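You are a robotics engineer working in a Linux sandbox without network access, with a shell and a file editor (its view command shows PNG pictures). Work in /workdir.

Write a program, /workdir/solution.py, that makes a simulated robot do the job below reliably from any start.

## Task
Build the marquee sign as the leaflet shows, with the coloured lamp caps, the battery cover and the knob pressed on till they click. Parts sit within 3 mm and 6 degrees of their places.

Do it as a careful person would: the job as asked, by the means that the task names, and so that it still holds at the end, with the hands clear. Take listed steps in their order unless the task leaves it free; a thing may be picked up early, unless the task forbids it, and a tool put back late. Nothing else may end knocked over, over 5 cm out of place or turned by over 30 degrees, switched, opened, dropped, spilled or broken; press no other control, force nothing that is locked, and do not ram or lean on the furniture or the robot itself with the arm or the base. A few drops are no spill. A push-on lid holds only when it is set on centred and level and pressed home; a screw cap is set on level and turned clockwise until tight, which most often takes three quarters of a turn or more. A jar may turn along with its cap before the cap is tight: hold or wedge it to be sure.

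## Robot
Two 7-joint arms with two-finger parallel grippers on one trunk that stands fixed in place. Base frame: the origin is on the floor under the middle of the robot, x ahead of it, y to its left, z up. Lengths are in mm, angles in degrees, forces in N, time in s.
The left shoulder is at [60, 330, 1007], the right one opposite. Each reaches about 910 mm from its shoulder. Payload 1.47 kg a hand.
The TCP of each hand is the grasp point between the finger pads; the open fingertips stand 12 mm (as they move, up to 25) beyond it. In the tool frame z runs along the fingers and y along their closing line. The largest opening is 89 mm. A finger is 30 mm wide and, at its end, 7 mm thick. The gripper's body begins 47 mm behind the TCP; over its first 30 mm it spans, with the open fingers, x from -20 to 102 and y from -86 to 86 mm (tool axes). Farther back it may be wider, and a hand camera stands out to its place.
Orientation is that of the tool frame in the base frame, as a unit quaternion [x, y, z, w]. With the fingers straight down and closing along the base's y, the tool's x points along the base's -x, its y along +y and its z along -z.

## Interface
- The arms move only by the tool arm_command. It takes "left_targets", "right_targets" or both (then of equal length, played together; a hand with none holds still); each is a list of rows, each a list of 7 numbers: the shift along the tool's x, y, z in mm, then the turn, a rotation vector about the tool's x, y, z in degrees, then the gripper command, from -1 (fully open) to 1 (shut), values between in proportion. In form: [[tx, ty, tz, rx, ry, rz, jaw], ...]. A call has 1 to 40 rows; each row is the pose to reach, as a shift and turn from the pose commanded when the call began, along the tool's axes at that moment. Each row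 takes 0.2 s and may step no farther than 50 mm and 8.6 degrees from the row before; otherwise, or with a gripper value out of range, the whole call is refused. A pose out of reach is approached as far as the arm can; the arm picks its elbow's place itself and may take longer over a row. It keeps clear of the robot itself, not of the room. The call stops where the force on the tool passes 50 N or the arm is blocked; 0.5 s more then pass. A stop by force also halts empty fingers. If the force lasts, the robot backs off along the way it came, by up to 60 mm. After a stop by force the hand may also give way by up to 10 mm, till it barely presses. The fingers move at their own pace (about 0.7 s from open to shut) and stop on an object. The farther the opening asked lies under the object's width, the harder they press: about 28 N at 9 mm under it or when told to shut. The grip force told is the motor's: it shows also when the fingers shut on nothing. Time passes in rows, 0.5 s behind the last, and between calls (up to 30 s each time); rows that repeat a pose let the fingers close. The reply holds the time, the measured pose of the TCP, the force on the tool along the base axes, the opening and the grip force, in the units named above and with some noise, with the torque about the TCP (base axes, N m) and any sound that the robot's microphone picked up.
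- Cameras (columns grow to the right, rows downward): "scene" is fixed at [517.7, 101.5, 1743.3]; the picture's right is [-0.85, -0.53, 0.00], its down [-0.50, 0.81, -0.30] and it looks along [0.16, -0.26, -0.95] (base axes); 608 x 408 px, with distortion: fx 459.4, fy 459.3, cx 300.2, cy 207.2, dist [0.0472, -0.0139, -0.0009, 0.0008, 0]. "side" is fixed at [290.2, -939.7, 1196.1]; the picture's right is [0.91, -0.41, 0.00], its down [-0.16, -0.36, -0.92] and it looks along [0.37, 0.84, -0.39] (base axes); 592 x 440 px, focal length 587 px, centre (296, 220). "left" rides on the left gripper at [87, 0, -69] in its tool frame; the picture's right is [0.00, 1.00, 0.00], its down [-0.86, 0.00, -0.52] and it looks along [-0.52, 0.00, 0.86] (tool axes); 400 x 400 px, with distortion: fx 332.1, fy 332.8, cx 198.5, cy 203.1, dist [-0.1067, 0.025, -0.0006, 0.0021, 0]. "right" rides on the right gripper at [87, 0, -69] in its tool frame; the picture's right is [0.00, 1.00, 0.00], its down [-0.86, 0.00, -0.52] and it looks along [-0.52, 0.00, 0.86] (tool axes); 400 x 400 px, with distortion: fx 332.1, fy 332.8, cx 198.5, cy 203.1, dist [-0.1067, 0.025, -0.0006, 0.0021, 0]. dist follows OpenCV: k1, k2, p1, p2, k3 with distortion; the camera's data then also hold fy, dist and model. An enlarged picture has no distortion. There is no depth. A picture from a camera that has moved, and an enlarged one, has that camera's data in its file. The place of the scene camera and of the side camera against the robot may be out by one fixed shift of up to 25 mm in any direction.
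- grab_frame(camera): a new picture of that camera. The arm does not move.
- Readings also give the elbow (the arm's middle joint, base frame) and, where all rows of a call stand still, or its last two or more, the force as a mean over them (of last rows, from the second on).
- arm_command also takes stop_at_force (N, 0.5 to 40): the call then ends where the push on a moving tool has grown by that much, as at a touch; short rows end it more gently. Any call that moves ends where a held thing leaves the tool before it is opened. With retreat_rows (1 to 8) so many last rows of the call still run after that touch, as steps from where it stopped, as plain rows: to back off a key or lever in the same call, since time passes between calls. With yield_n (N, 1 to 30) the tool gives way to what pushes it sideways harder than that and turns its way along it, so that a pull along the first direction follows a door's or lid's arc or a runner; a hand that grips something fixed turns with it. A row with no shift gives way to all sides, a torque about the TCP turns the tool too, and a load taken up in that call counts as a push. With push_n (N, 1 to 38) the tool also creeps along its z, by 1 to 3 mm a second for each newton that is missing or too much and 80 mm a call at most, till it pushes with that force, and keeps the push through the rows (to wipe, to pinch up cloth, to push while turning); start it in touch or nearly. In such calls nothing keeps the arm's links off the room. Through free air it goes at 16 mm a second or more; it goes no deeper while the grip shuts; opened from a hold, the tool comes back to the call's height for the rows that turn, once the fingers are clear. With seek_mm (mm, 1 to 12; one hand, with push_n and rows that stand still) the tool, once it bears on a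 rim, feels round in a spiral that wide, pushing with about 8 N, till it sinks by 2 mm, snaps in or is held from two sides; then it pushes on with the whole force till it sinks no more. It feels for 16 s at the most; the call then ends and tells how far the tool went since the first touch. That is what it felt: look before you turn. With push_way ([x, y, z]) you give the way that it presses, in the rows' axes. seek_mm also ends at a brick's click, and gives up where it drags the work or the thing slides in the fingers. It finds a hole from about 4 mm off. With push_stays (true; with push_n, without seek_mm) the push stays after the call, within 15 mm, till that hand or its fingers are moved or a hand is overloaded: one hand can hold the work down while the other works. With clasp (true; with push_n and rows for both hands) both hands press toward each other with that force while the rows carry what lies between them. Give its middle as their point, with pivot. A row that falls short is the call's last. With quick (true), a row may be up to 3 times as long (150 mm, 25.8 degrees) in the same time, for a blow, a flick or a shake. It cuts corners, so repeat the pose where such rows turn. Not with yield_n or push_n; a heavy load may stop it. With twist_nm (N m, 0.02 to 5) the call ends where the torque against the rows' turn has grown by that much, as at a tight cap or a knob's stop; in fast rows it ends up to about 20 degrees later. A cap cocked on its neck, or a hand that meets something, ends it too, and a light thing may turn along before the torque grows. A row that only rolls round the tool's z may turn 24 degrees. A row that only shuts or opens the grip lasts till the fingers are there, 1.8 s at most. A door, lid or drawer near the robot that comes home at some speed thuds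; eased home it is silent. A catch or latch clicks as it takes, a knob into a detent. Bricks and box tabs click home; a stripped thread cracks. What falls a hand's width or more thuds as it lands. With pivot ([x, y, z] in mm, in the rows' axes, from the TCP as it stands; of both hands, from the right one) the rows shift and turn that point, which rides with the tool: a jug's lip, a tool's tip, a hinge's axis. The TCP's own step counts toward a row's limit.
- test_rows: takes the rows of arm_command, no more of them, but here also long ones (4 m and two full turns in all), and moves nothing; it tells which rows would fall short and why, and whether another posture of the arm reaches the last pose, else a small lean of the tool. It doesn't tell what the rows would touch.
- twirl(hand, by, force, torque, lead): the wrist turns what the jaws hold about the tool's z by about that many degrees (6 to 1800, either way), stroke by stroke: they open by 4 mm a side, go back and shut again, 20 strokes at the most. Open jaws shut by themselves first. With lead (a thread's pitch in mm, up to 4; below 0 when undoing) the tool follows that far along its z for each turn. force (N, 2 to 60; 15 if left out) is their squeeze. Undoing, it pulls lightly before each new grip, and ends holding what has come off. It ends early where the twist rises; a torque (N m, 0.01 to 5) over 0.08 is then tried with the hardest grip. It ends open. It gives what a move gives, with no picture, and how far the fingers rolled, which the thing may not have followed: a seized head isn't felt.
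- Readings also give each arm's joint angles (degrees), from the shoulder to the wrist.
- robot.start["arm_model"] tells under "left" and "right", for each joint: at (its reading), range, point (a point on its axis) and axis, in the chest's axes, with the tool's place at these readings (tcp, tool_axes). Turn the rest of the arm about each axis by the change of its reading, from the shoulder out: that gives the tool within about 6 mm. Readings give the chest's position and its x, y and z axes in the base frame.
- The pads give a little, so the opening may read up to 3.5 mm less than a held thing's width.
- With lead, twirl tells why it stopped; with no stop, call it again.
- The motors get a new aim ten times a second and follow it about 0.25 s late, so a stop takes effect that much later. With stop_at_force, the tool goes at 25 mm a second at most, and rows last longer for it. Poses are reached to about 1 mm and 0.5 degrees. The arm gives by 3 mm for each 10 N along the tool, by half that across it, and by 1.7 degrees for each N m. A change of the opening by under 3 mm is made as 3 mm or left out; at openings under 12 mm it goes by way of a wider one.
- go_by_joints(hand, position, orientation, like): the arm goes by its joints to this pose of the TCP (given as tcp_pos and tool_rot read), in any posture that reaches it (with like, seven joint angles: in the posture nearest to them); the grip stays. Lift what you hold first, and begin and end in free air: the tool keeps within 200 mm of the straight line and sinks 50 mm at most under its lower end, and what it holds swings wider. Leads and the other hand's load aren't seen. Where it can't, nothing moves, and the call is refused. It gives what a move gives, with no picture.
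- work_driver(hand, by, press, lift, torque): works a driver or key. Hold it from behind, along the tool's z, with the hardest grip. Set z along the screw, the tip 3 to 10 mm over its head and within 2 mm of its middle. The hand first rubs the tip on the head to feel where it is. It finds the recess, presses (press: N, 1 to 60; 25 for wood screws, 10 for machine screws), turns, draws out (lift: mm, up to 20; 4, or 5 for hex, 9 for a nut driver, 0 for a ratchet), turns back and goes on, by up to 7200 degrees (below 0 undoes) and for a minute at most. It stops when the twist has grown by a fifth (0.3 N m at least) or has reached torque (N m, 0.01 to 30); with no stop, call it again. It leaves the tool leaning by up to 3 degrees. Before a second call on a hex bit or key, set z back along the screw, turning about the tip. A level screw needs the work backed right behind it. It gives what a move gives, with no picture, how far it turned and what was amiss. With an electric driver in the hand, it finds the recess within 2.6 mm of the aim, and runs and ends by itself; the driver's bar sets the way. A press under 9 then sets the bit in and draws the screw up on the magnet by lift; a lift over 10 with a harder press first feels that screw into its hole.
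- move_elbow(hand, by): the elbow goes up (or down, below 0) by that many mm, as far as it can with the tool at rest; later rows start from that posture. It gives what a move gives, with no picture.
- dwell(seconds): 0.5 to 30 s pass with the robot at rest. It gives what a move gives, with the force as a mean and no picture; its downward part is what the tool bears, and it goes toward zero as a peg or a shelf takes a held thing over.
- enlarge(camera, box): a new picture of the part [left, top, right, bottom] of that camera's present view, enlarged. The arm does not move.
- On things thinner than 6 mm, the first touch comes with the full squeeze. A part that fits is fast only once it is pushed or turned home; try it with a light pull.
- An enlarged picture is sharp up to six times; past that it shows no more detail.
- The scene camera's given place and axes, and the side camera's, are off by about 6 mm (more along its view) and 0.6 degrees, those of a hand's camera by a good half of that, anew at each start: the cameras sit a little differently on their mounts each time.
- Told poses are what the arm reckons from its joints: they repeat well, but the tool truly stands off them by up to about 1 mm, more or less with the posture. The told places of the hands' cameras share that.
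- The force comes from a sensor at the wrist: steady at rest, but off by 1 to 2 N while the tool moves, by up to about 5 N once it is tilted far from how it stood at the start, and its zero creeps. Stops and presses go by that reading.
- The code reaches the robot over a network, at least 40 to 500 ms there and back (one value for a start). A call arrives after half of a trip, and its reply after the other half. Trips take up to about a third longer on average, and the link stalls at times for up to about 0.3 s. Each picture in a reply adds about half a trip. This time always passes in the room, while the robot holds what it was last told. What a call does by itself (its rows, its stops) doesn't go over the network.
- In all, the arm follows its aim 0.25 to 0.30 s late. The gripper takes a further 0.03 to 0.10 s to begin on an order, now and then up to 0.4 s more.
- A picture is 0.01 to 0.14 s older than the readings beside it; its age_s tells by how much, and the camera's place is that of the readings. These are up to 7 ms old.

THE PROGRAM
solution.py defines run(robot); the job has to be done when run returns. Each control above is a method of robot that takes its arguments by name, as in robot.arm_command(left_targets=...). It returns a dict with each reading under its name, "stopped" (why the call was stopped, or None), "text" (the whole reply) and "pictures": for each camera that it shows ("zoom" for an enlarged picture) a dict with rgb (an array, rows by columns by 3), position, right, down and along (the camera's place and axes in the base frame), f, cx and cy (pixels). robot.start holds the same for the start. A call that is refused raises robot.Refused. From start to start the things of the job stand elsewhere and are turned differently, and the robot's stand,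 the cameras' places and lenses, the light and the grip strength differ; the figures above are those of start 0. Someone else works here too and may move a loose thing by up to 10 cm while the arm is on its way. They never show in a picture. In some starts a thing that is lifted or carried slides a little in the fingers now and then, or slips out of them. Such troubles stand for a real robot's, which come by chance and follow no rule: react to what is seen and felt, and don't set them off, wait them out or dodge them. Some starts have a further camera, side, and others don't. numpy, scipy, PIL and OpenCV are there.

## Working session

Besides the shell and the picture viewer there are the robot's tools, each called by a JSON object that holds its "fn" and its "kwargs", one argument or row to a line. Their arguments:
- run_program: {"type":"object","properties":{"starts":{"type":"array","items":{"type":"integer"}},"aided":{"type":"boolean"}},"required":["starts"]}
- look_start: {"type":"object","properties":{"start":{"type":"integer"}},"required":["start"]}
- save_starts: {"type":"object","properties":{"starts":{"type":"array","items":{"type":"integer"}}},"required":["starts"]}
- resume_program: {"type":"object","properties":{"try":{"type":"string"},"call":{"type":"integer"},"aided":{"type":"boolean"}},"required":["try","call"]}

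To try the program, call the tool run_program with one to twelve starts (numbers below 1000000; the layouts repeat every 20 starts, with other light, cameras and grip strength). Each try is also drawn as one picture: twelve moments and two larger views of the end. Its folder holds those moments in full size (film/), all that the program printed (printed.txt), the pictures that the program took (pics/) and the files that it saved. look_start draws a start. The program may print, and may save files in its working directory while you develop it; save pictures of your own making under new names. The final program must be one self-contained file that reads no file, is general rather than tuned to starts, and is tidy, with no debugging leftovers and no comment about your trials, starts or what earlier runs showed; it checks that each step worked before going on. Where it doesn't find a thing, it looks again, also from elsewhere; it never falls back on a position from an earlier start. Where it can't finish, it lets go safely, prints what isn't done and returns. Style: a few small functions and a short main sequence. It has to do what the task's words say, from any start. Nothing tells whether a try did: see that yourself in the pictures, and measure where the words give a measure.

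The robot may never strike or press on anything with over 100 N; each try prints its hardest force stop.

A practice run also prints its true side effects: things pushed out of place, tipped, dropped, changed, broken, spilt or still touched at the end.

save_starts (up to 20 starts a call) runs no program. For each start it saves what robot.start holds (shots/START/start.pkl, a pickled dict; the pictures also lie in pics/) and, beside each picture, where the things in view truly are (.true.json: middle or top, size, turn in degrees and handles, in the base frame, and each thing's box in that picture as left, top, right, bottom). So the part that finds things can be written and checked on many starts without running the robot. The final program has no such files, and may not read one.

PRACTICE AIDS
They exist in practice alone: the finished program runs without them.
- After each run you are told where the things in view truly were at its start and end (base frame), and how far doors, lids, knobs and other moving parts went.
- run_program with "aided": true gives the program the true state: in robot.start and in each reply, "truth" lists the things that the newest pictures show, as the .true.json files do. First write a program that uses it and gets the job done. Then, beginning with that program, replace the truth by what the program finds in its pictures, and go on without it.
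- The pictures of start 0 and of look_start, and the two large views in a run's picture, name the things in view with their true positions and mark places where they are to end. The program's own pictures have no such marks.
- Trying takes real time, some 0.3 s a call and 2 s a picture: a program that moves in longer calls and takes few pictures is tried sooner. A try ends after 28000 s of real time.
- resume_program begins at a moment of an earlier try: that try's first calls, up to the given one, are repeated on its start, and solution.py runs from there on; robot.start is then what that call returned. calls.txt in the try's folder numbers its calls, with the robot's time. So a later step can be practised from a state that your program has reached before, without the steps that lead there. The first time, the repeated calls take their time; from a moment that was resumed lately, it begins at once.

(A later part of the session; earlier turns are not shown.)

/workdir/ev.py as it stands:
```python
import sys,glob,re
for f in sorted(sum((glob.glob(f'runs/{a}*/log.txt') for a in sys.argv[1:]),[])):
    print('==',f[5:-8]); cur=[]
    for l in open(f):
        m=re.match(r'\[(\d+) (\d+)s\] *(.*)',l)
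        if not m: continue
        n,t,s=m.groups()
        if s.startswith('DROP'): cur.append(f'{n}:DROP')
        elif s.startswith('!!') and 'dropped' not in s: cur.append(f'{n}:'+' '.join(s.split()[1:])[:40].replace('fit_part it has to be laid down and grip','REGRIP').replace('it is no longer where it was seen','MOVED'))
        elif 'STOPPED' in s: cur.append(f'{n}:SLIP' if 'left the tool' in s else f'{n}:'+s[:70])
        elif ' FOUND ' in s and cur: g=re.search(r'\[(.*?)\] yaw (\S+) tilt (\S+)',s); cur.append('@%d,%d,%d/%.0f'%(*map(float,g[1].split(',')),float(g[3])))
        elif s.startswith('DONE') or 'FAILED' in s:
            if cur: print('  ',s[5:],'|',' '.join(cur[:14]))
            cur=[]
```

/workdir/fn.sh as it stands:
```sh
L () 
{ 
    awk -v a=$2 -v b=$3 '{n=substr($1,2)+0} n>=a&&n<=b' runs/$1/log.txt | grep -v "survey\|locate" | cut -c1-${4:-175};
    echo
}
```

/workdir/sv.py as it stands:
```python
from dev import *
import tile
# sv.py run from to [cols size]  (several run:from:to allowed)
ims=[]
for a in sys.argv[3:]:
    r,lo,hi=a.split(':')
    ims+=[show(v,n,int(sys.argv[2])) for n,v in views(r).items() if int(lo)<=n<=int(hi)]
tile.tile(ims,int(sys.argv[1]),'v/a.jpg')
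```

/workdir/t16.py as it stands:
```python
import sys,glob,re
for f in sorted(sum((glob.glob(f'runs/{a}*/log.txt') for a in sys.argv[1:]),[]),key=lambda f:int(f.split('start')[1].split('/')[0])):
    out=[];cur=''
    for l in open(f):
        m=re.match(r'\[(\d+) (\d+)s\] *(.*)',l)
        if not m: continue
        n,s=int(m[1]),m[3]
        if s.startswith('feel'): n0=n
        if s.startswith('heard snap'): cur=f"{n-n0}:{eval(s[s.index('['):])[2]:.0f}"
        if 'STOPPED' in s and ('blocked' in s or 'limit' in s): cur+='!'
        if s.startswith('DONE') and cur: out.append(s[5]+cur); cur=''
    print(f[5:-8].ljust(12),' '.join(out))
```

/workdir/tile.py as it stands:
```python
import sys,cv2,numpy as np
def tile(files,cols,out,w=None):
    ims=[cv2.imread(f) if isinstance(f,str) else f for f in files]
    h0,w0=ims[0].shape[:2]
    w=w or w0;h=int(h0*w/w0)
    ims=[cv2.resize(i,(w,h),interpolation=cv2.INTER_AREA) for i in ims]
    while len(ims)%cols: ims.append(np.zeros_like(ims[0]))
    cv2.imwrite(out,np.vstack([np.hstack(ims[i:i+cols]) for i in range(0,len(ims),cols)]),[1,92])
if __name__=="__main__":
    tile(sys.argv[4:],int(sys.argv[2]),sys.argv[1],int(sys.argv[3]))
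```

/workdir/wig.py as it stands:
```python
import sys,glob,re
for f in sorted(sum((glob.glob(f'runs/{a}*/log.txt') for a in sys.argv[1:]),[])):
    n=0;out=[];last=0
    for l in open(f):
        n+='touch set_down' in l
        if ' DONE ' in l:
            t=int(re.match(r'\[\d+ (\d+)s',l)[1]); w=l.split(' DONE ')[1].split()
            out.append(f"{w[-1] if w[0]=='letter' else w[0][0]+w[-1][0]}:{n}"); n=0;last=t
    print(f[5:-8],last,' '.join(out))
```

{"fn": "run_program", "kwargs": {
  "starts": [17,18,19,105,213,322]
}}

```text
start 17: the program ran to its end; ended at 906 s after 585 calls; force stops 0; side effects: none; picture: runs/019_start17/film.png
truly, at the start (base frame, mm): walnut back board middle [763.0, -180.0, 766.0], turned -90.0 degrees; letter b middle [795.0, 119.0, 752.0], turned -90.0 degrees; letter a middle [627.0, 120.0, 752.0], turned -90.0 degrees; letter r middle [795.0, -484.0, 752.0], turned -90.0 degrees; battery pack middle [660.0, -445.0, 753.0], turned -90.0 degrees; yellow lamp cap middle [571.0, 0.0, 756.0], turned -90.0 degrees; yellow lamp cap middle [571.0, -300.0, 756.0], turned -90.0 degrees; yellow lamp cap middle [627.0, -210.0, 756.0], turned -90.0 degrees; yellow lamp cap middle [571.0, -120.0, 756.0], turned -90.0 degrees; yellow lamp cap middle [627.0, -30.0, 756.0], turned -90.0 degrees; green lamp cap middle [627.0, -330.0, 756.0], turned -90.0 degrees; green lamp cap middle [571.0, -240.0, 756.0], turned -90.0 degrees; green lamp cap middle [627.0, -150.0, 756.0], turned -90.0 degrees; green lamp cap middle [571.0, -60.0, 756.0], turned -90.0 degrees; blue lamp cap middle [571.0, -360.0, 756.0], turned -90.0 degrees; blue lamp cap middle [627.0, -270.0, 756.0], turned -90.0 degrees
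truly, at the end (base frame, mm): walnut back board middle [763.0, -180.0, 766.0], turned -90.0 degrees; letter b middle [764.0, -27.0, 772.0], turned -90.0 degrees; letter a middle [764.0, -130.0, 772.0], turned -90.0 degrees; letter r middle [764.0, -240.0, 772.0], turned -90.0 degrees; battery pack middle [796.0, -342.0, 773.0], turned -90.0 degrees; yellow lamp cap middle [763.0, 6.0, 793.0], turned -83.0 degrees; yellow lamp cap middle [736.0, -59.0, 793.0], turned -65.0 degrees; yellow lamp cap middle [710.0, 6.0, 793.0], turned -92.0 degrees; yellow lamp cap middle [791.0, -56.0, 793.0], turned -74.0 degrees; yellow lamp cap middle [816.0, 6.0, 793.0], turned -86.0 degrees; green lamp cap middle [710.0, -166.0, 793.0], turned -60.0 degrees; green lamp cap middle [710.0, -96.0, 793.0], turned -61.0 degrees; green lamp cap middle [813.0, -131.0, 793.0], turned -93.0 degrees; green lamp cap middle [739.0, -131.0, 793.0], turned -103.0 degrees; blue lamp cap middle [710.0, -267.0, 793.0], turned -86.0 degrees; blue lamp cap middle [816.0, -204.0, 793.0], turned -87.0 degrees
The sign is built.

start 18: the program ran to its end; ended at 900 s after 616 calls; force stops 0; side effects: none; picture: runs/019_start18/film.png
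truly, at the start (base frame, mm): walnut back board middle [763.0, -180.0, 766.0], turned -90.0 degrees; letter b middle [795.0, 119.0, 752.0], turned -90.0 degrees; letter a middle [627.0, 120.0, 752.0], turned -90.0 degrees; letter r middle [795.0, -484.0, 752.0], turned -90.0 degrees; battery pack middle [660.0, -445.0, 753.0], turned -90.0 degrees; yellow lamp cap middle [571.0, 0.0, 756.0], turned -90.0 degrees; yellow lamp cap middle [571.0, -300.0, 756.0], turned -90.0 degrees; yellow lamp cap middle [627.0, -210.0, 756.0], turned -90.0 degrees; yellow lamp cap middle [571.0, -120.0, 756.0], turned -90.0 degrees; yellow lamp cap middle [627.0, -30.0, 756.0], turned -90.0 degrees; green lamp cap middle [627.0, -330.0, 756.0], turned -90.0 degrees; green lamp cap middle [571.0, -240.0, 756.0], turned -90.0 degrees; green lamp cap middle [627.0, -150.0, 756.0], turned -90.0 degrees; green lamp cap middle [571.0, -60.0, 756.0], turned -90.0 degrees; blue lamp cap middle [571.0, -360.0, 756.0], turned -90.0 degrees; blue lamp cap middle [627.0, -270.0, 756.0], turned -90.0 degrees
truly, at the end (base frame, mm): walnut back board middle [764.0, -180.0, 766.0], turned -90.0 degrees; letter b middle [765.0, -28.0, 772.0], turned -90.0 degrees; letter a middle [764.0, -131.0, 772.0], turned -90.0 degrees; letter r middle [764.0, -241.0, 772.0], turned -90.0 degrees; battery pack middle [796.0, -343.0, 773.0], turned -90.0 degrees; yellow lamp cap middle [764.0, 6.0, 793.0], turned -82.0 degrees; yellow lamp cap middle [736.0, -60.0, 793.0], turned -62.0 degrees; yellow lamp cap middle [792.0, -56.0, 793.0], turned -78.0 degrees; yellow lamp cap middle [711.0, 6.0, 793.0], turned -76.0 degrees; yellow lamp cap middle [817.0, 5.0, 793.0], turned -82.0 degrees; green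 lamp cap middle [711.0, -167.0, 793.0], turned -62.0 degrees; green lamp cap middle [711.0, -96.0, 793.0], turned -69.0 degrees; green lamp cap middle [814.0, -132.0, 793.0], turned -96.0 degrees; green lamp cap middle [740.0, -131.0, 793.0], turned -102.0 degrees; blue lamp cap middle [711.0, -268.0, 793.0], turned -87.0 degrees; blue lamp cap middle [817.0, -205.0, 793.0], turned -91.0 degrees
The sign is built.

start 19: the program ran to its end; ended at 1032 s after 601 calls; force stops 0; side effects: none; picture: runs/019_start19/film.png
truly, at the start (base frame, mm): walnut back board middle [763.0, -180.0, 766.0], turned -90.0 degrees; letter b middle [795.0, 119.0, 752.0], turned -90.0 degrees; letter a middle [627.0, 120.0, 752.0], turned -90.0 degrees; letter r middle [795.0, -484.0, 752.0], turned -90.0 degrees; battery pack middle [660.0, -445.0, 753.0], turned -90.0 degrees; yellow lamp cap middle [571.0, 0.0, 756.0], turned -90.0 degrees; yellow lamp cap middle [571.0, -300.0, 756.0], turned -90.0 degrees; yellow lamp cap middle [627.0, -210.0, 756.0], turned -90.0 degrees; yellow lamp cap middle [571.0, -120.0, 756.0], turned -90.0 degrees; yellow lamp cap middle [627.0, -30.0, 756.0], turned -90.0 degrees; green lamp cap middle [627.0, -330.0, 756.0], turned -90.0 degrees; green lamp cap middle [571.0, -240.0, 756.0], turned -90.0 degrees; green lamp cap middle [627.0, -150.0, 756.0], turned -90.0 degrees; green lamp cap middle [571.0, -60.0, 756.0], turned -90.0 degrees; blue lamp cap middle [571.0, -360.0, 756.0], turned -90.0 degrees; blue lamp cap middle [627.0, -270.0, 756.0], turned -90.0 degrees
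truly, at the end (base frame, mm): walnut back board middle [763.0, -181.0, 766.0], turned -90.0 degrees; letter b middle [764.0, -29.0, 772.0], turned -90.0 degrees; letter a middle [763.0, -132.0, 772.0], turned -90.0 degrees; letter r middle [764.0, -241.0, 772.0], turned -90.0 degrees; battery pack middle [795.0, -343.0, 773.0], turned -90.0 degrees; yellow lamp cap middle [763.0, 5.0, 793.0], turned -81.0 degrees; yellow lamp cap middle [735.0, -60.0, 793.0], turned -75.0 degrees; yellow lamp cap middle [791.0, -56.0, 793.0], turned -75.0 degrees; yellow lamp cap middle [710.0, 5.0, 793.0], turned -74.0 degrees; yellow lamp cap middle [816.0, 5.0, 793.0], turned -87.0 degrees; green lamp cap middle [710.0, -167.0, 793.0], turned -66.0 degrees; green lamp cap middle [710.0, -96.0, 793.0], turned -66.0 degrees; green lamp cap middle [813.0, -132.0, 793.0], turned -95.0 degrees; green lamp cap middle [739.0, -132.0, 793.0], turned -105.0 degrees; blue lamp cap middle [710.0, -268.0, 793.0], turned -89.0 degrees; blue lamp cap middle [816.0, -205.0, 793.0], turned -89.0 degrees
The sign is built.

start 105: the program ran to its end; ended at 860 s after 559 calls; force stops 1, the hardest at 50 N; side effects: none; picture: runs/019_start105/film.png
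truly, at the start (base frame, mm): walnut back board middle [763.0, -180.0, 766.0], turned -90.0 degrees; letter b middle [795.0, 120.0, 752.0], turned -90.0 degrees; letter a middle [627.0, 120.0, 752.0], turned -90.0 degrees; letter r middle [795.0, -483.0, 752.0], turned -90.0 degrees; battery pack middle [660.0, -445.0, 753.0], turned -90.0 degrees; yellow lamp cap middle [571.0, 0.0, 756.0], turned -90.0 degrees; yellow lamp cap middle [571.0, -300.0, 756.0], turned -90.0 degrees; yellow lamp cap middle [627.0, -210.0, 756.0], turned -90.0 degrees; yellow lamp cap middle [571.0, -120.0, 756.0], turned -90.0 degrees; yellow lamp cap middle [627.0, -30.0, 756.0], turned -90.0 degrees; green lamp cap middle [627.0, -330.0, 756.0], turned -90.0 degrees; green lamp cap middle [571.0, -240.0, 756.0], turned -90.0 degrees; green lamp cap middle [627.0, -150.0, 756.0], turned -90.0 degrees; green lamp cap middle [571.0, -60.0, 756.0], turned -90.0 degrees; blue lamp cap middle [571.0, -360.0, 756.0], turned -90.0 degrees; blue lamp cap middle [627.0, -270.0, 756.0], turned -90.0 degrees
truly, at the end (base frame, mm): walnut back board middle [763.0, -180.0, 766.0], turned -90.0 degrees; letter b middle [764.0, -27.0, 772.0], turned -90.0 degrees; letter a middle [764.0, -131.0, 772.0], turned -90.0 degrees; letter r middle [764.0, -241.0, 772.0], turned -90.0 degrees; battery pack middle [796.0, -343.0, 773.0], turned -90.0 degrees; yellow lamp cap middle [763.0, 6.0, 793.0], turned -89.0 degrees; yellow lamp cap middle [736.0, -60.0, 793.0], turned -73.0 degrees; yellow lamp cap middle [791.0, -56.0, 793.0], turned -77.0 degrees; yellow lamp cap middle [710.0, 6.0, 793.0], turned -76.0 degrees; yellow lamp cap middle [816.0, 6.0, 793.0], turned -87.0 degrees; green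 lamp cap middle [710.0, -166.0, 793.0], turned -61.0 degrees; green lamp cap middle [710.0, -96.0, 793.0], turned -59.0 degrees; green lamp cap middle [813.0, -131.0, 793.0], turned -94.0 degrees; green lamp cap middle [739.0, -131.0, 793.0], turned -104.0 degrees; blue lamp cap middle [710.0, -267.0, 793.0], turned -87.0 degrees; blue lamp cap middle [816.0, -204.0, 793.0], turned -92.0 degrees
The sign is built.

start 213: the program ran to its end; ended at 1000 s after 606 calls; force stops 0; side effects: none; picture: runs/019_start213/film.png
truly, at the start (base frame, mm): walnut back board middle [763.0, -180.0, 766.0], turned -90.0 degrees; letter b middle [795.0, 119.0, 752.0], turned -90.0 degrees; letter a middle [627.0, 120.0, 752.0], turned -90.0 degrees; letter r middle [795.0, -484.0, 752.0], turned -90.0 degrees; battery pack middle [660.0, -445.0, 753.0], turned -90.0 degrees; yellow lamp cap middle [571.0, 0.0, 756.0], turned -90.0 degrees; yellow lamp cap middle [571.0, -300.0, 756.0], turned -90.0 degrees; yellow lamp cap middle [627.0, -210.0, 756.0], turned -90.0 degrees; yellow lamp cap middle [571.0, -120.0, 756.0], turned -90.0 degrees; yellow lamp cap middle [627.0, -30.0, 756.0], turned -90.0 degrees; green lamp cap middle [627.0, -330.0, 756.0], turned -90.0 degrees; green lamp cap middle [571.0, -240.0, 756.0], turned -90.0 degrees; green lamp cap middle [627.0, -150.0, 756.0], turned -90.0 degrees; green lamp cap middle [571.0, -60.0, 756.0], turned -90.0 degrees; blue lamp cap middle [571.0, -360.0, 756.0], turned -90.0 degrees; blue lamp cap middle [627.0, -270.0, 756.0], turned -90.0 degrees
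truly, at the end (base frame, mm): walnut back board middle [761.0, -181.0, 766.0], turned -90.0 degrees; letter b middle [762.0, -29.0, 772.0], turned -91.0 degrees; letter a middle [762.0, -133.0, 772.0], turned -91.0 degrees; letter r middle [760.0, -241.0, 772.0], turned -91.0 degrees; battery pack middle [792.0, -344.0, 773.0], turned -90.0 degrees; yellow lamp cap middle [763.0, 5.0, 793.0], turned -82.0 degrees; yellow lamp cap middle [734.0, -61.0, 793.0], turned -74.0 degrees; yellow lamp cap middle [790.0, -57.0, 793.0], turned -80.0 degrees; yellow lamp cap middle [710.0, 5.0, 793.0], turned -82.0 degrees; yellow lamp cap middle [816.0, 4.0, 793.0], turned -90.0 degrees; green lamp cap middle [708.0, -167.0, 793.0], turned -63.0 degrees; green lamp cap middle [709.0, -97.0, 793.0], turned -66.0 degrees; green lamp cap middle [812.0, -133.0, 793.0], turned -93.0 degrees; green lamp cap middle [738.0, -132.0, 793.0], turned -100.0 degrees; blue lamp cap middle [707.0, -268.0, 793.0], turned -84.0 degrees; blue lamp cap middle [814.0, -206.0, 793.0], turned -89.0 degrees
The sign is built.

start 322: the program ran to its end; ended at 850 s after 583 calls; force stops 0; side effects: none; picture: runs/019_start322/film.png
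truly, at the start (base frame, mm): walnut back board middle [763.0, -180.0, 766.0], turned -90.0 degrees; letter b middle [795.0, 119.0, 752.0], turned -90.0 degrees; letter a middle [627.0, 120.0, 752.0], turned -90.0 degrees; letter r middle [795.0, -484.0, 752.0], turned -90.0 degrees; battery pack middle [660.0, -445.0, 753.0], turned -90.0 degrees; yellow lamp cap middle [571.0, 0.0, 756.0], turned -90.0 degrees; yellow lamp cap middle [571.0, -300.0, 756.0], turned -90.0 degrees; yellow lamp cap middle [627.0, -210.0, 756.0], turned -90.0 degrees; yellow lamp cap middle [571.0, -120.0, 756.0], turned -90.0 degrees; yellow lamp cap middle [627.0, -30.0, 756.0], turned -90.0 degrees; green lamp cap middle [627.0, -330.0, 756.0], turned -90.0 degrees; green lamp cap middle [571.0, -240.0, 756.0], turned -90.0 degrees; green lamp cap middle [627.0, -150.0, 756.0], turned -90.0 degrees; green lamp cap middle [571.0, -60.0, 756.0], turned -90.0 degrees; blue lamp cap middle [571.0, -360.0, 756.0], turned -90.0 degrees; blue lamp cap middle [627.0, -270.0, 756.0], turned -90.0 degrees
truly, at the end (base frame, mm): walnut back board middle [765.0, -180.0, 766.0], turned -90.0 degrees; letter b middle [764.0, -27.0, 772.0], turned -90.0 degrees; letter a middle [765.0, -131.0, 772.0], turned -89.0 degrees; letter r middle [766.0, -241.0, 772.0], turned -90.0 degrees; battery pack middle [797.0, -342.0, 773.0], turned -90.0 degrees; yellow lamp cap middle [817.0, 6.0, 793.0], turned -83.0 degrees; yellow lamp cap middle [736.0, -60.0, 793.0], turned -72.0 degrees; yellow lamp cap middle [792.0, -56.0, 793.0], turned -77.0 degrees; yellow lamp cap middle [711.0, 5.0, 793.0], turned -83.0 degrees; yellow lamp cap middle [764.0, 6.0, 793.0], turned -82.0 degrees; green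 lamp cap middle [712.0, -167.0, 793.0], turned -67.0 degrees; green lamp cap middle [711.0, -96.0, 793.0], turned -69.0 degrees; green lamp cap middle [814.0, -131.0, 793.0], turned -97.0 degrees; green lamp cap middle [740.0, -131.0, 793.0], turned -97.0 degrees; blue lamp cap middle [712.0, -268.0, 793.0], turned -72.0 degrees; blue lamp cap middle [818.0, -204.0, 793.0], turned -89.0 degrees
The sign is built.
```

```bash
cd /workdir; python3 ev.py 019; python3 wig.py 019; python3 t16.py 019; grep -B8 -A3 "passed its limit" runs/019_start105/log.txt | cut -c1-170; grep -h -B12 "DONE battery cover" runs/019_start17/log.txt runs/019_start213/log.txt | cut -c1-150
```

```text
== 019_start105
   knob | 552:STOPPED stopped in row 3 (right hand): the force on the tool passed it
== 019_start17
   yellow cap 3 | 186:pick MOVED @572,-117,740/0
== 019_start18
   letter A | 70:pick MOVED @629,186,743/4
   yellow cap 2 | 178:STOPPED stopped in row 3 (left hand): the arm was blocked; the command
   yellow cap 5 | 281:STOPPED stopped in row 3 (left hand): the arm was blocked; the command
== 019_start19
   letter A | 70:pick MOVED @644,208,747/4 80:pick MOVED @644,208,745/3
   blue cap 2 | 443:STOPPED stopped in row 3 (right hand): the arm was blocked; the comman 453:STOPPED stopped in row 3 (right hand): the arm was blocked; the comman
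== 019_start213
== 019_start322
   green cap 2 | 308:STOPPED stopped in row 2 (right hand): the arm was blocked; the comman
019_start105 851 R:1 A:1 B:1 y1:1 y2:1 y3:1 y4:1 y5:1 g1:1 g2:1 g3:1 g4:1 b1:1 b2:1 b3:1 b4:1 bp:4 bc:1 kk:1
019_start17 898 R:2 A:1 B:4 y1:1 y2:1 y3:1 y4:1 y5:1 g1:1 g2:1 g3:1 g4:1 b1:1 b2:1 b3:1 b4:1 bp:4 bc:1 kk:2
019_start18 892 R:1 A:3 B:1 y1:1 y2:1 y3:2 y4:2 y5:2 g1:2 g2:1 g3:2 g4:1 b1:2 b2:2 b3:2 b4:2 bp:1 bc:1 kk:2
019_start19 1022 R:1 A:1 B:1 y1:1 y2:2 y3:1 y4:2 y5:1 g1:2 g2:1 g3:1 g4:1 b1:1 b2:2 b3:1 b4:1 bp:2 bc:2 kk:1
019_start213 990 R:3 A:1 B:1 y1:2 y2:2 y3:2 y4:1 y5:2 g1:1 g2:2 g3:2 g4:2 b1:2 b2:3 b3:2 b4:2 bp:4 bc:3 kk:3
019_start322 842 R:1 A:1 B:2 y1:1 y2:1 y3:1 y4:1 y5:2 g1:1 g2:1 g3:1 g4:1 b1:1 b2:1 b3:1 b4:1 bp:5 bc:1 kk:3
019_start17  y4:22 y5:30 y3:17 y3:20 y3:19 g4:23 g3:20 g4:28 g3:20 b4:24 b3:19 b3:21 b3:21 b3:20 k4:31
019_start18  y3:16 y4:23 y4:21 y3:19 y4:25 g4:22 g3:20 g3:20 g2:14 b4:24 b4:25 b3:21 b3:21 b3:20 k3:23
019_start19  y4:22 y4:24 y3:17 y3:20 y4:22 g3:16 g4:26 g4:27 g3:20 b4:22 b6:2! b3:21 b3:22 b3:19 k3:22
019_start105 y3:16 y4:24 y4:22 y3:19 y3:18 g3:18 g3:19 g3:21 g3:21 b5:29 b4:24 b4:29 b2:15 b3:19 k3:1!
019_start213 y3:15 y4:23 y4:21 y2:12 y4:22 g4:22 g3:18 g2:13 g4:27 b3:17 b4:24 b2:14 b3:21 b3:19 k3:23
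019_start322 y3:17 y4:24 y4:22 y4:26 y4:23 g5:28 g4:26 g4:27 g3:20 b4:23 b4:26 b3:22 b3:22 b4:25 k4:30
[541 833s]    fit align board [760.5, -178.8, 770.7] yaw -90.1 tilt 0.0 ag 0.98 ev 172 d [0.3, -0.2, 0.0] 
[544 838s]    touch set_down [708.9, -341.5, 806.6] above aim 5.4 [0.6, -0.1, 0.3] 27.5
[545 840s]    released [708.9, -341.5, 806.6] h 4 l 31 [-6.0, 35.0, 6.0, 113.0, 4.0, 2.0, -10.0]
[549 846s]    touch feel [710.5, -341.8, 823.8] above aim 10.8 [0.3, -0.2, 0.3] 0.0
[549 846s]    feel 1.8
[550 847s]    press aim [709.1, -341.8, 817.1] at [710.7, -341.9, 823.7] F [0.1, -0.3, 8.3] lean 31.3
[551 848s]    press aim [708.1, -341.8, 810.4] at [710.8, -341.8, 823.5] F [-3.0, 0.0, 15.7] lean 31.7
[552 850s]    heard snap [0.1, -0.3, 1.4]
[552 850s]    STOPPED stopped in row 3 (right hand): the force on the tool passed its limit at 50 N (the readings are from after the stop); the commanded pose is now the 
[552 850s]    press aim [711.1, -341.8, 822.7] at [711.1, -341.8, 822.7] F [0.1, -0.3, 1.4] lean 31.9
[553 851s]    press aim [710.4, -341.8, 826.8] at [710.0, -341.7, 825.8] F [0.5, 0.1, -0.1] lean 30.8
[553 851s] DONE knob
[535 831s]    picked 42.2
[537 833s]    fit align battery cover [762.0, -341.2, 814.3] yaw 90.1 tilt 0.0 ag 0.68 ev 28 d [0.6, -1.6, 0.0] []
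[537 833s]    fit align board [764.0, -177.1, 760.6] yaw -90.0 tilt 0.0 ag 0.90 ev 84 d [0.4, -0.2, 0.0] 
[540 840s]    touch set_down [794.6, -339.9, 792.6] above aim 5.1 [0.1, -1.0, 0.9] 42.2
[541 842s]    released [793.8, -339.7, 792.8] h 0 l 31 [14.0, 49.0, -17.0, 88.0, 38.0, 16.0, -27.0]
[545 848s]    touch feel [796.7, -340.4, 816.6] above aim 10.7 [0.2, -0.7, 1.0] 0.0
[545 848s]    feel 1.7
[546 849s]    press aim [795.0, -339.9, 809.9] at [796.1, -340.3, 816.2] F [0.3, -0.5, 7.3] lean 31.6
[547 850s]    press aim [794.0, -339.8, 803.2] at [796.5, -340.4, 815.9] F [-0.7, -0.8, 13.2] lean 31.9
[548 852s]    heard snap [-4.8, -1.3, 19.8]
[548 852s]    press aim [793.1, -339.9, 796.5] at [796.2, -340.7, 814.7] F [-4.8, -1.3, 19.8] lean 32.0
[549 853s]    press aim [796.4, -339.9, 819.6] at [795.3, -340.3, 818.9] F [0.2, -0.3, 0.3] lean 31.0
[549 853s] DONE battery cover
--
[550 907s]    fit align board [759.6, -183.3, 762.7] yaw -90.5 tilt 0.0 ag 0.82 ev 69 d [-0.7, 0.1, 0.0] 
[553 914s]    touch set_down [787.6, -347.4, 804.2] above aim 14.8 [1.7, -1.1, 0.0] 41.9
[556 920s]    touch set_down [786.8, -346.8, 804.3] above aim 14.9 [0.6, -1.1, 0.3] 41.9
[559 926s]    touch set_down [787.5, -346.2, 794.7] above aim 5.3 [1.3, 0.0, 0.8] 41.9
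[560 928s]    released [786.8, -346.9, 794.4] h -0 l 31 [-1.0, 47.0, -0.0, 91.0, 3.0, 11.0, -4.0]
[564 934s]    touch feel [790.9, -346.2, 819.0] above aim 10.9 [0.1, -0.7, 0.1] 0.0
[564 934s]    feel 1.9
[565 935s]    press aim [789.0, -346.5, 812.3] at [790.9, -346.3, 818.6] F [0.7, -0.2, 5.9] lean 31.7
[566 937s]    press aim [788.2, -346.3, 805.6] at [791.2, -346.3, 817.8] F [-0.9, -0.7, 12.2] lean 32.2
[567 938s]    heard snap [-6.5, -0.3, 19.0]
[567 938s]    press aim [787.2, -346.3, 798.9] at [790.7, -346.3, 817.2] F [-6.5, -0.3, 19.0] lean 32.2
[568 939s]    press aim [790.4, -346.5, 822.0] at [791.0, -346.2, 822.1] F [0.4, -0.9, -0.3] lean 31.3
[568 939s] DONE battery cover
```

View /workdir/runs/019_start213/film.png

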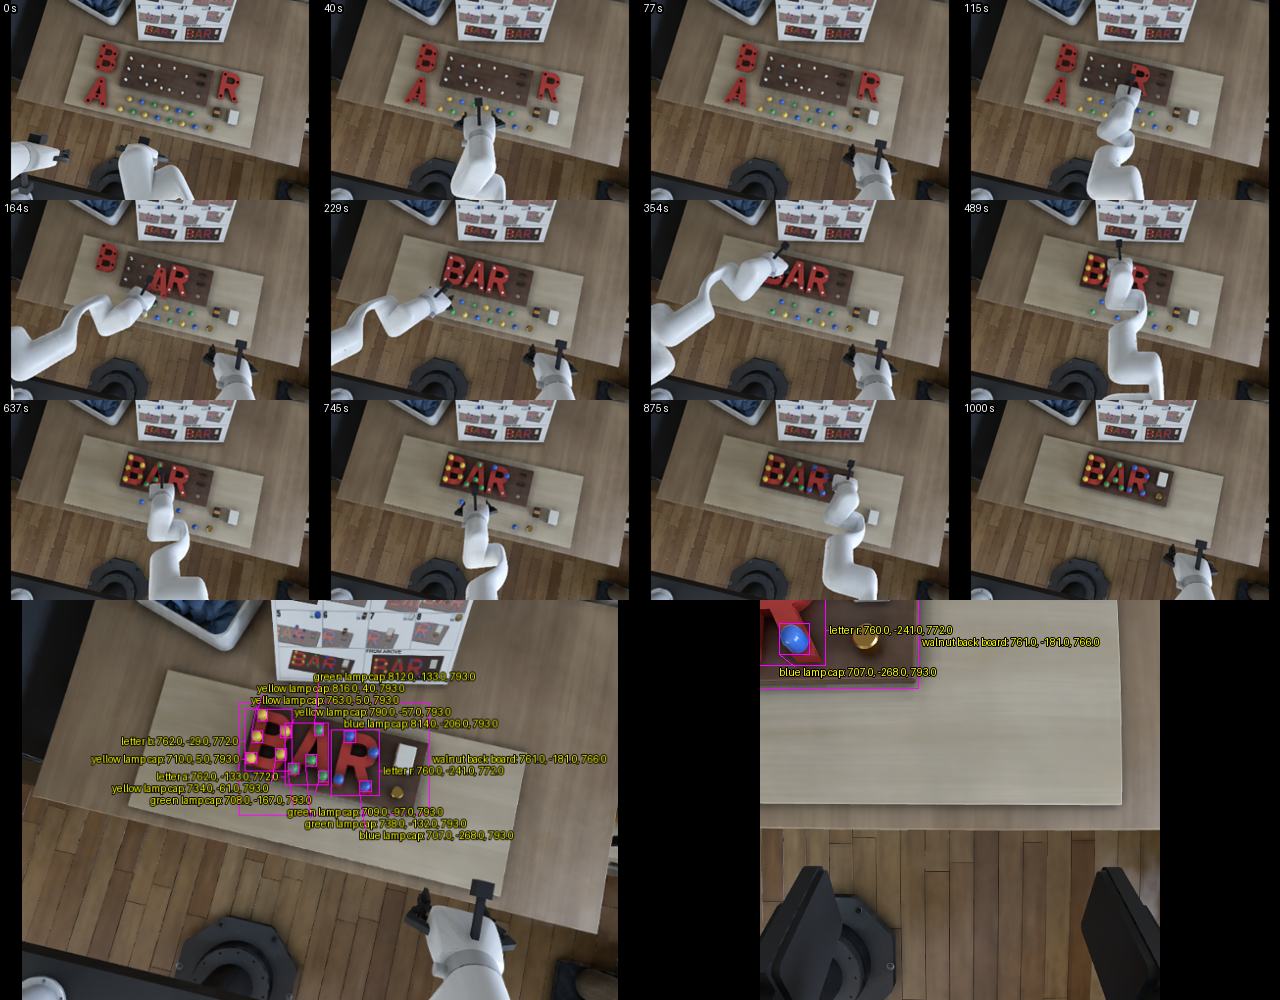

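```bash
cd /workdir && . fn.sh; L 019_start18 168 190 120; L 019_start18 272 292 120; L 019_start19 432 455 120; L 019_start322 298 320 120
```

```text
[172 284s]    touch feel [764.4, 8.0, 830.9] above aim 10.2 [-0.6, 0.4, 1.0] 0.0
[172 284s]    feel 1.2
[173 285s]    press aim [763.3, 8.6, 824.2] at [764.3, 8.1, 830.5] F [-1.4, 1.0, 7.1] lean 31.6
[174 286s]    press aim [762.1, 9.2, 817.5] at [764.6, 7.8, 830.5] F [-2.8, 1.5, 12.2] lean 31.9
[175 287s]    press aim [760.8, 9.8, 810.8] at [765.1, 7.4, 829.8] F [-1.3, 0.6, 16.4] lean 32.5
[176 288s]    press aim [760.1, 10.1, 804.1] at [765.4, 7.1, 829.6] F [-3.3, 1.9, 23.3] lean 32.9
[177 290s]    press aim [759.2, 10.6, 797.4] at [765.5, 7.4, 829.5] F [-5.9, 2.8, 29.3] lean 33.2
[178 292s]    STOPPED stopped in row 3 (left hand): the arm was blocked; the commanded pose is now the measured one [766
[178 292s]    press aim [766.4, 7.9, 831.7] at [766.4, 7.9, 831.7] F [0.0, 0.6, 1.2] lean 33.8
[179 292s]    press aim [764.5, 8.0, 833.9] at [764.9, 8.3, 831.3] F [1.6, 0.2, 2.1] lean 31.1
[182 297s]    touch feel [765.6, 7.9, 831.0] above aim 10.3 [-0.3, 0.4, 1.0] 0.0
[182 297s]    feel 1.3
[183 298s]    press aim [763.7, 8.6, 824.3] at [765.2, 7.9, 830.7] F [-0.5, 0.7, 6.9] lean 31.3
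[184 299s]    press aim [762.7, 9.2, 817.6] at [765.5, 8.0, 830.4] F [-1.9, 1.4, 12.3] lean 31.7
[185 300s]    press aim [761.6, 9.8, 810.9] at [766.5, 7.5, 829.8] F [-0.4, 0.2, 17.1] lean 32.3
[186 302s]    heard snap [-4.4, 3.0, 23.3]
[186 302s]    press aim [761.1, 9.9, 804.2] at [766.0, 7.7, 829.5] F [-4.4, 3.0, 23.3] lean 32.4
[187 303s]    press aim [764.9, 8.1, 834.0] at [765.1, 8.3, 834.0] F [0.1, 0.3, 0.2] lean 30.8
[187 303s] DONE yellow cap 2

[275 429s]    touch feel [737.4, -57.8, 830.8] above aim 10.1 [-0.1, 0.8, 1.1] 0.0
[275 429s]    feel 1.1
[276 430s]    press aim [735.6, -57.0, 824.1] at [737.0, -58.0, 830.4] F [-0.9, 1.5, 6.8] lean 31.4
[277 431s]    press aim [734.4, -56.2, 817.4] at [737.0, -57.8, 830.3] F [-0.7, 0.9, 12.0] lean 31.9
[278 432s]    press aim [733.6, -55.8, 810.7] at [737.2, -57.8, 830.1] F [-1.6, 2.0, 18.0] lean 32.4
[279 434s]    press aim [732.8, -55.3, 804.0] at [738.2, -58.3, 829.4] F [-2.1, 2.3, 22.9] lean 32.8
[280 435s]    press aim [732.0, -54.7, 797.3] at [738.1, -58.5, 829.4] F [-4.2, 2.8, 28.5] lean 33.2
[281 437s]    STOPPED stopped in row 3 (left hand): the arm was blocked; the commanded pose is now the measured one [738
[281 437s]    press aim [738.9, -58.2, 830.5] at [738.9, -58.2, 830.5] F [-0.4, 1.0, 3.7] lean 33.7
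[282 438s]    press aim [736.7, -57.6, 833.8] at [736.8, -58.5, 833.0] F [-0.6, 0.3, 0.2] lean 31.1
[286 444s]    touch feel [736.6, -57.9, 831.0] above aim 10.3 [0.1, 0.7, 0.8] 0.0
[286 444s]    feel 1.3
[287 446s]    press aim [735.6, -57.1, 824.3] at [736.7, -58.0, 830.7] F [-0.7, 1.4, 7.0] lean 31.2
[288 447s]    press aim [734.4, -56.4, 817.6] at [736.5, -57.9, 830.5] F [-0.8, 0.9, 12.2] lean 31.7
[289 448s]    press aim [733.5, -56.0, 810.9] at [736.4, -57.8, 830.3] F [-2.0, 2.0, 18.3] lean 32.1
[290 449s]    heard snap [-6.3, 4.1, 24.7]
[290 449s]    press aim [732.6, -55.4, 804.2] at [736.7, -57.9, 829.5] F [-6.3, 4.1, 24.7] lean 32.6
[291 450s]    press aim [736.7, -57.8, 834.0] at [736.0, -57.9, 833.4] F [0.0, 0.7, 0.0] lean 30.7
[291 450s] DONE yellow cap 5

[432 760s]    touch set_down [788.1, -269.6, 812.4] above aim 5.7 [0.7, 1.5, 0.7] 23.2
[433 761s]    released [787.8, -270.9, 812.4] h 3 l 31 [6.0, 45.0, -2.0, 91.0, -0.0, 13.0, 3.0]
[437 768s]    touch feel [791.2, -270.2, 834.3] above aim 10.1 [0.6, 0.1, 0.7] 0.0
[437 768s]    feel 1.1
[438 770s]    press aim [789.1, -270.1, 827.6] at [790.9, -270.1, 834.0] F [0.3, 0.1, 6.2] lean 31.2
[439 771s]    press aim [787.9, -270.1, 820.9] at [791.3, -269.9, 833.8] F [-0.3, -0.4, 12.3] lean 31.9
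[440 772s]    press aim [787.0, -270.4, 814.2] at [791.9, -269.3, 833.2] F [-1.1, -0.1, 18.5] lean 32.6
[441 774s]    press aim [786.1, -270.4, 807.5] at [792.4, -269.3, 832.9] F [-2.6, -0.6, 24.5] lean 33.0
[442 776s]    press aim [785.1, -270.7, 800.8] at [792.4, -269.6, 832.9] F [-3.4, -0.3, 30.3] lean 33.5
[443 778s]    STOPPED stopped in row 3 (right hand): the arm was blocked; the commanded pose is now the measured one [79
[443 778s]    press aim [793.3, -269.9, 834.3] at [793.3, -269.9, 834.3] F [0.6, 0.4, 1.2] lean 33.7
[444 779s]    press aim [790.4, -269.9, 837.3] at [790.2, -269.7, 834.2] F [0.8, 0.0, 0.8] lean 30.8
[447 784s]    touch feel [790.9, -270.5, 834.3] above aim 10.1 [0.5, 0.2, 0.4] 0.0
[447 784s]    feel 1.1
[448 785s]    press aim [789.4, -270.2, 827.6] at [791.0, -270.6, 834.0] F [-0.9, 0.3, 7.1] lean 31.4
[449 786s]    press aim [788.0, -270.2, 820.9] at [790.9, -270.6, 833.8] F [-1.2, -0.6, 12.6] lean 31.8
[450 788s]    press aim [786.8, -270.5, 814.2] at [791.6, -270.2, 833.3] F [-0.8, 0.0, 17.7] lean 32.4
[451 789s]    press aim [786.1, -270.6, 807.5] at [792.2, -270.3, 833.0] F [-2.5, -0.5, 25.0] lean 32.9
[452 791s]    press aim [785.1, -270.8, 800.8] at [792.5, -270.6, 833.0] F [-5.1, -1.0, 30.7] lean 33.3
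[453 793s]    heard snap [0.7, 0.1, 1.9]
[453 793s]    STOPPED stopped in row 3 (right hand): the arm was blocked; the commanded pose is now the measured one [79
[453 793s]    press aim [792.7, -270.8, 832.9] at [792.7, -270.8, 832.9] F [0.7, 0.1, 1.9] lean 33.5
[454 794s]    press aim [790.8, -270.1, 837.3] at [791.0, -270.3, 835.5] F [0.8, 0.2, -0.3] lean 31.1
[454 794s] DONE blue cap 2

[298 457s]    released [740.4, -130.9, 818.2] h 15 l 31 [18.0, 41.0, -1.0, 98.0, 0.0, 10.0, 1.0]
[302 462s]    touch feel [742.5, -130.1, 839.9] above aim 10.0 [0.3, -0.6, 0.4] 0.0
[302 462s]    feel 1.0
[303 464s]    press aim [741.2, -130.8, 833.2] at [742.3, -130.1, 839.5] F [0.4, -0.5, 7.1] lean 31.6
[304 465s]    press aim [740.3, -131.1, 826.5] at [742.8, -130.0, 839.4] F [-1.0, -0.7, 12.8] lean 31.9
[305 466s]    press aim [739.2, -131.3, 819.8] at [743.9, -129.3, 838.8] F [-1.7, -1.1, 19.2] lean 32.3
[306 468s]    press aim [738.3, -131.6, 813.1] at [744.4, -129.5, 838.6] F [-3.4, -2.0, 26.2] lean 32.8
[307 469s]    press aim [737.2, -132.0, 806.4] at [744.4, -129.7, 838.6] F [-6.1, -2.9, 33.3] lean 33.3
[308 470s]    STOPPED stopped in row 2 (right hand): the arm was blocked; the commanded pose is now the measured one [74
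[308 470s]    press aim [745.8, -129.3, 839.3] at [745.8, -129.3, 839.3] F [1.4, 0.3, 0.9] lean 33.6
[309 472s]    press aim [742.4, -130.5, 842.9] at [742.2, -130.8, 841.8] F [0.5, -0.6, -0.3] lean 31.1
[312 477s]    touch feel [742.5, -130.6, 840.2] above aim 10.3 [0.7, -0.7, -0.1] 0.0
[312 477s]    feel 1.3
[313 478s]    press aim [741.0, -131.0, 833.5] at [742.0, -130.7, 839.8] F [0.1, -0.7, 6.1] lean 31.4
[314 479s]    press aim [739.8, -131.3, 826.8] at [742.0, -130.6, 839.6] F [-1.4, -0.7, 12.8] lean 31.9
[315 480s]    press aim [738.6, -131.5, 820.1] at [742.3, -130.4, 839.3] F [-2.7, -1.3, 19.0] lean 32.3
[316 482s]    heard snap [-5.4, -2.6, 26.2]
[316 482s]    press aim [737.3, -131.8, 813.4] at [741.5, -130.6, 838.6] F [-5.4, -2.6, 26.2] lean 32.7
[317 483s]    press aim [742.3, -130.7, 843.2] at [741.5, -130.6, 842.8] F [0.5, -0.1, -0.5] lean 31.1
[317 483s] DONE green cap 2
```

```bash
cd /workdir && awk '{n=substr($1,2)+0} n>=64&&n<=100' runs/019_start19/log.txt | grep -v survey | cut -c1-150; for s in 105 17 213 322; do grep -B13 "DONE battery pack" runs/019_start$s/log.txt | grep "fit pick\|align\|touch set" | cut -c1-130; echo; done; python3 sv.py 4 450 019_start19:68:92
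```

```text
[65 132s]    locate letter A [626.8, 118.3, 743.7] yaw -90.0 tilt 0.2 ag 0.91 ev 190 []
[65 132s]    locate letter B [599.8, 111.3, 749.0] yaw -104.8 tilt 6.0 ag 0.37 ev -65 []
[65 132s]    fit righted letter A [626.8, 118.3, 743.9] yaw -90.0 tilt 0.0 ag 0.92 ev 194 d [0.0, 0.0, 0.0] []
[65 132s] letter A FOUND [626.8, 118.3, 743.9] yaw -90.0 tilt 0.0 []
[65 132s]    plan seatings ('left', '[566.5, 155.8, 775.3] h -15 l 31', 33.3)
[70 148s]    fit pick letter A [630.3, 128.1, 743.9] yaw -88.4 tilt 0.0 ag 0.01 ev -112 d [3.5, 9.8, 0.0] []
[70 148s]   !! pick it is no longer where it was seen
[77 159s]    locate letter A [644.8, 208.4, 747.1] yaw -87.5 tilt 4.3 ag 0.76 ev 121 []
[77 159s]    locate letter B [618.7, 211.9, 772.7] yaw 107.5 tilt 39.7 ag 0.38 ev -54 []
[77 159s] letter A FOUND [644.8, 208.4, 747.1] yaw -87.5 tilt 4.3 []
[77 159s]    plan seatings ('left', '[583.0, 245.5, 776.1] h -12 l 31', 33.3)
[80 167s]    fit pick letter A [644.5, 209.5, 747.1] yaw -87.7 tilt 4.3 ag 0.43 ev -16 d [-0.3, 1.1, 0.0] []
[80 167s]   !! pick it is no longer where it was seen
[87 179s]    locate letter A [644.4, 208.6, 745.9] yaw -87.6 tilt 3.3 ag 0.80 ev 138 []
[87 179s]    locate letter B [618.1, 201.3, 749.4] yaw -102.9 tilt 6.8 ag 0.33 ev -87 []
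[87 179s] letter A FOUND [644.4, 208.6, 745.9] yaw -87.6 tilt 3.3 []
[87 179s]    plan seatings ('left', '[582.5, 245.3, 775.1] h -12 l 32', 33.3)
[90 188s]    fit pick letter A [644.4, 209.8, 745.9] yaw -87.9 tilt 3.3 ag 0.62 ev 29 d [-0.0, 1.1, 0.0] []
[94 195s]    picked 24.1
[96 198s]    fit align letter A [722.8, -151.0, 814.8] yaw -89.3 tilt 0.3 ag 0.83 ev 62 d [0.9, 1.3, -2.1] []
[96 198s]    fit align board [762.1, -181.2, 763.9] yaw -90.0 tilt 0.0 ag 0.88 ev 62 d [-0.8, 0.1, 0.0] 
[478 735s]    fit pick battery pack [657.1, -444.3, 750.7] yaw 89.8 tilt 0.0 ag 0.86 ev 70 d [-0.1, 0.0, 0.0] []
[484 744s]    fit align battery pack [757.6, -342.8, 825.3] yaw 89.9 tilt 0.3 ag 0.89 ev 74 d [-0.3, -0.3, 0.0] []
[484 744s]    fit align board [760.6, -178.5, 770.7] yaw -90.1 tilt 0.0 ag 0.99 ev 131 d [0.1, 0.5, 0.0] 
[487 748s]    touch set_down [791.6, -341.7, 812.4] above aim 15.0 [1.0, 0.2, 0.9] 26.4
[490 754s]    touch set_down [791.9, -341.7, 812.5] above aim 15.1 [0.4, 0.5, 1.0] 26.4
[493 760s]    touch set_down [792.2, -341.7, 812.4] above aim 15.0 [0.5, 0.4, 1.1] 26.4
[496 766s]    touch set_down [791.1, -341.5, 803.5] above aim 6.1 [0.2, 0.0, 0.0] 26.4

[499 772s]    fit pick battery pack [660.8, -443.1, 740.6] yaw 89.9 tilt 0.0 ag 0.86 ev 70 d [-0.1, -0.3, 0.0] []
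[506 782s]    fit align battery pack [761.0, -339.9, 815.6] yaw 90.2 tilt 0.1 ag 0.88 ev 72 d [0.0, -0.5, 0.0] []
[506 782s]    fit align board [763.6, -177.0, 760.6] yaw -90.0 tilt 0.0 ag 0.93 ev 119 d [-0.2, 0.4, 0.0] 
[509 787s]    touch set_down [794.8, -339.1, 802.4] above aim 15.2 [0.1, -0.7, 0.5] 26.3
[512 793s]    touch set_down [794.6, -339.7, 802.5] above aim 15.3 [0.6, -1.5, 1.0] 26.3
[515 799s]    touch set_down [794.9, -339.7, 802.5] above aim 15.3 [0.3, -0.7, 0.5] 26.3
[518 805s]    touch set_down [795.1, -339.7, 793.1] above aim 5.9 [0.4, -2.3, 0.4] 26.3

[513 844s]    fit pick battery pack [657.5, -448.2, 742.7] yaw 89.0 tilt 0.0 ag 0.85 ev 68 d [-0.1, 0.5, 0.0] []
[519 854s]    fit align battery pack [755.9, -347.7, 817.4] yaw 89.3 tilt 0.0 ag 0.95 ev 86 d [1.0, 0.5, 0.0] []
[519 854s]    fit align board [760.3, -183.4, 762.7] yaw -90.5 tilt 0.0 ag 0.95 ev 131 d [0.2, 0.5, 0.0] 
[522 859s]    touch set_down [789.8, -347.2, 803.8] above aim 15.1 [0.3, -0.5, 0.2] 26.5
[525 865s]    touch set_down [789.4, -346.8, 801.4] above aim 12.7 [0.2, -0.6, 0.2] 26.5
[528 871s]    touch set_down [789.7, -346.9, 801.5] above aim 12.8 [0.1, -0.8, -0.2] 26.5
[531 878s]    touch set_down [789.0, -346.3, 795.4] above aim 6.7 [0.0, 0.6, -0.7] 26.5

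[487 709s]    fit pick battery pack [663.6, -444.7, 749.6] yaw 90.0 tilt 0.0 ag 0.86 ev 70 d [-0.3, -0.7, 0.0] []
[493 717s]    fit align battery pack [764.3, -342.5, 824.5] yaw 90.0 tilt 0.3 ag 0.91 ev 78 d [-0.5, -0.4, 0.0] []
[493 717s]    fit align board [766.0, -178.1, 769.6] yaw -89.7 tilt 0.0 ag 0.93 ev 114 d [-0.5, 0.6, 0.0] 
[496 722s]    touch set_down [798.4, -340.3, 811.5] above aim 14.9 [0.7, -0.3, 0.0] 26.3
[499 727s]    touch set_down [797.7, -340.5, 811.2] above aim 14.6 [0.6, -0.4, 0.7] 26.3
[502 733s]    touch set_down [798.4, -340.7, 811.3] above aim 14.7 [0.5, -0.4, 0.3] 26.3
[505 739s]    touch set_down [798.0, -340.7, 811.2] above aim 14.6 [0.9, -1.1, 0.3] 26.3
[508 745s]    touch set_down [798.2, -340.9, 801.7] above aim 5.1 [1.0, -1.3, 0.3] 26.3
```

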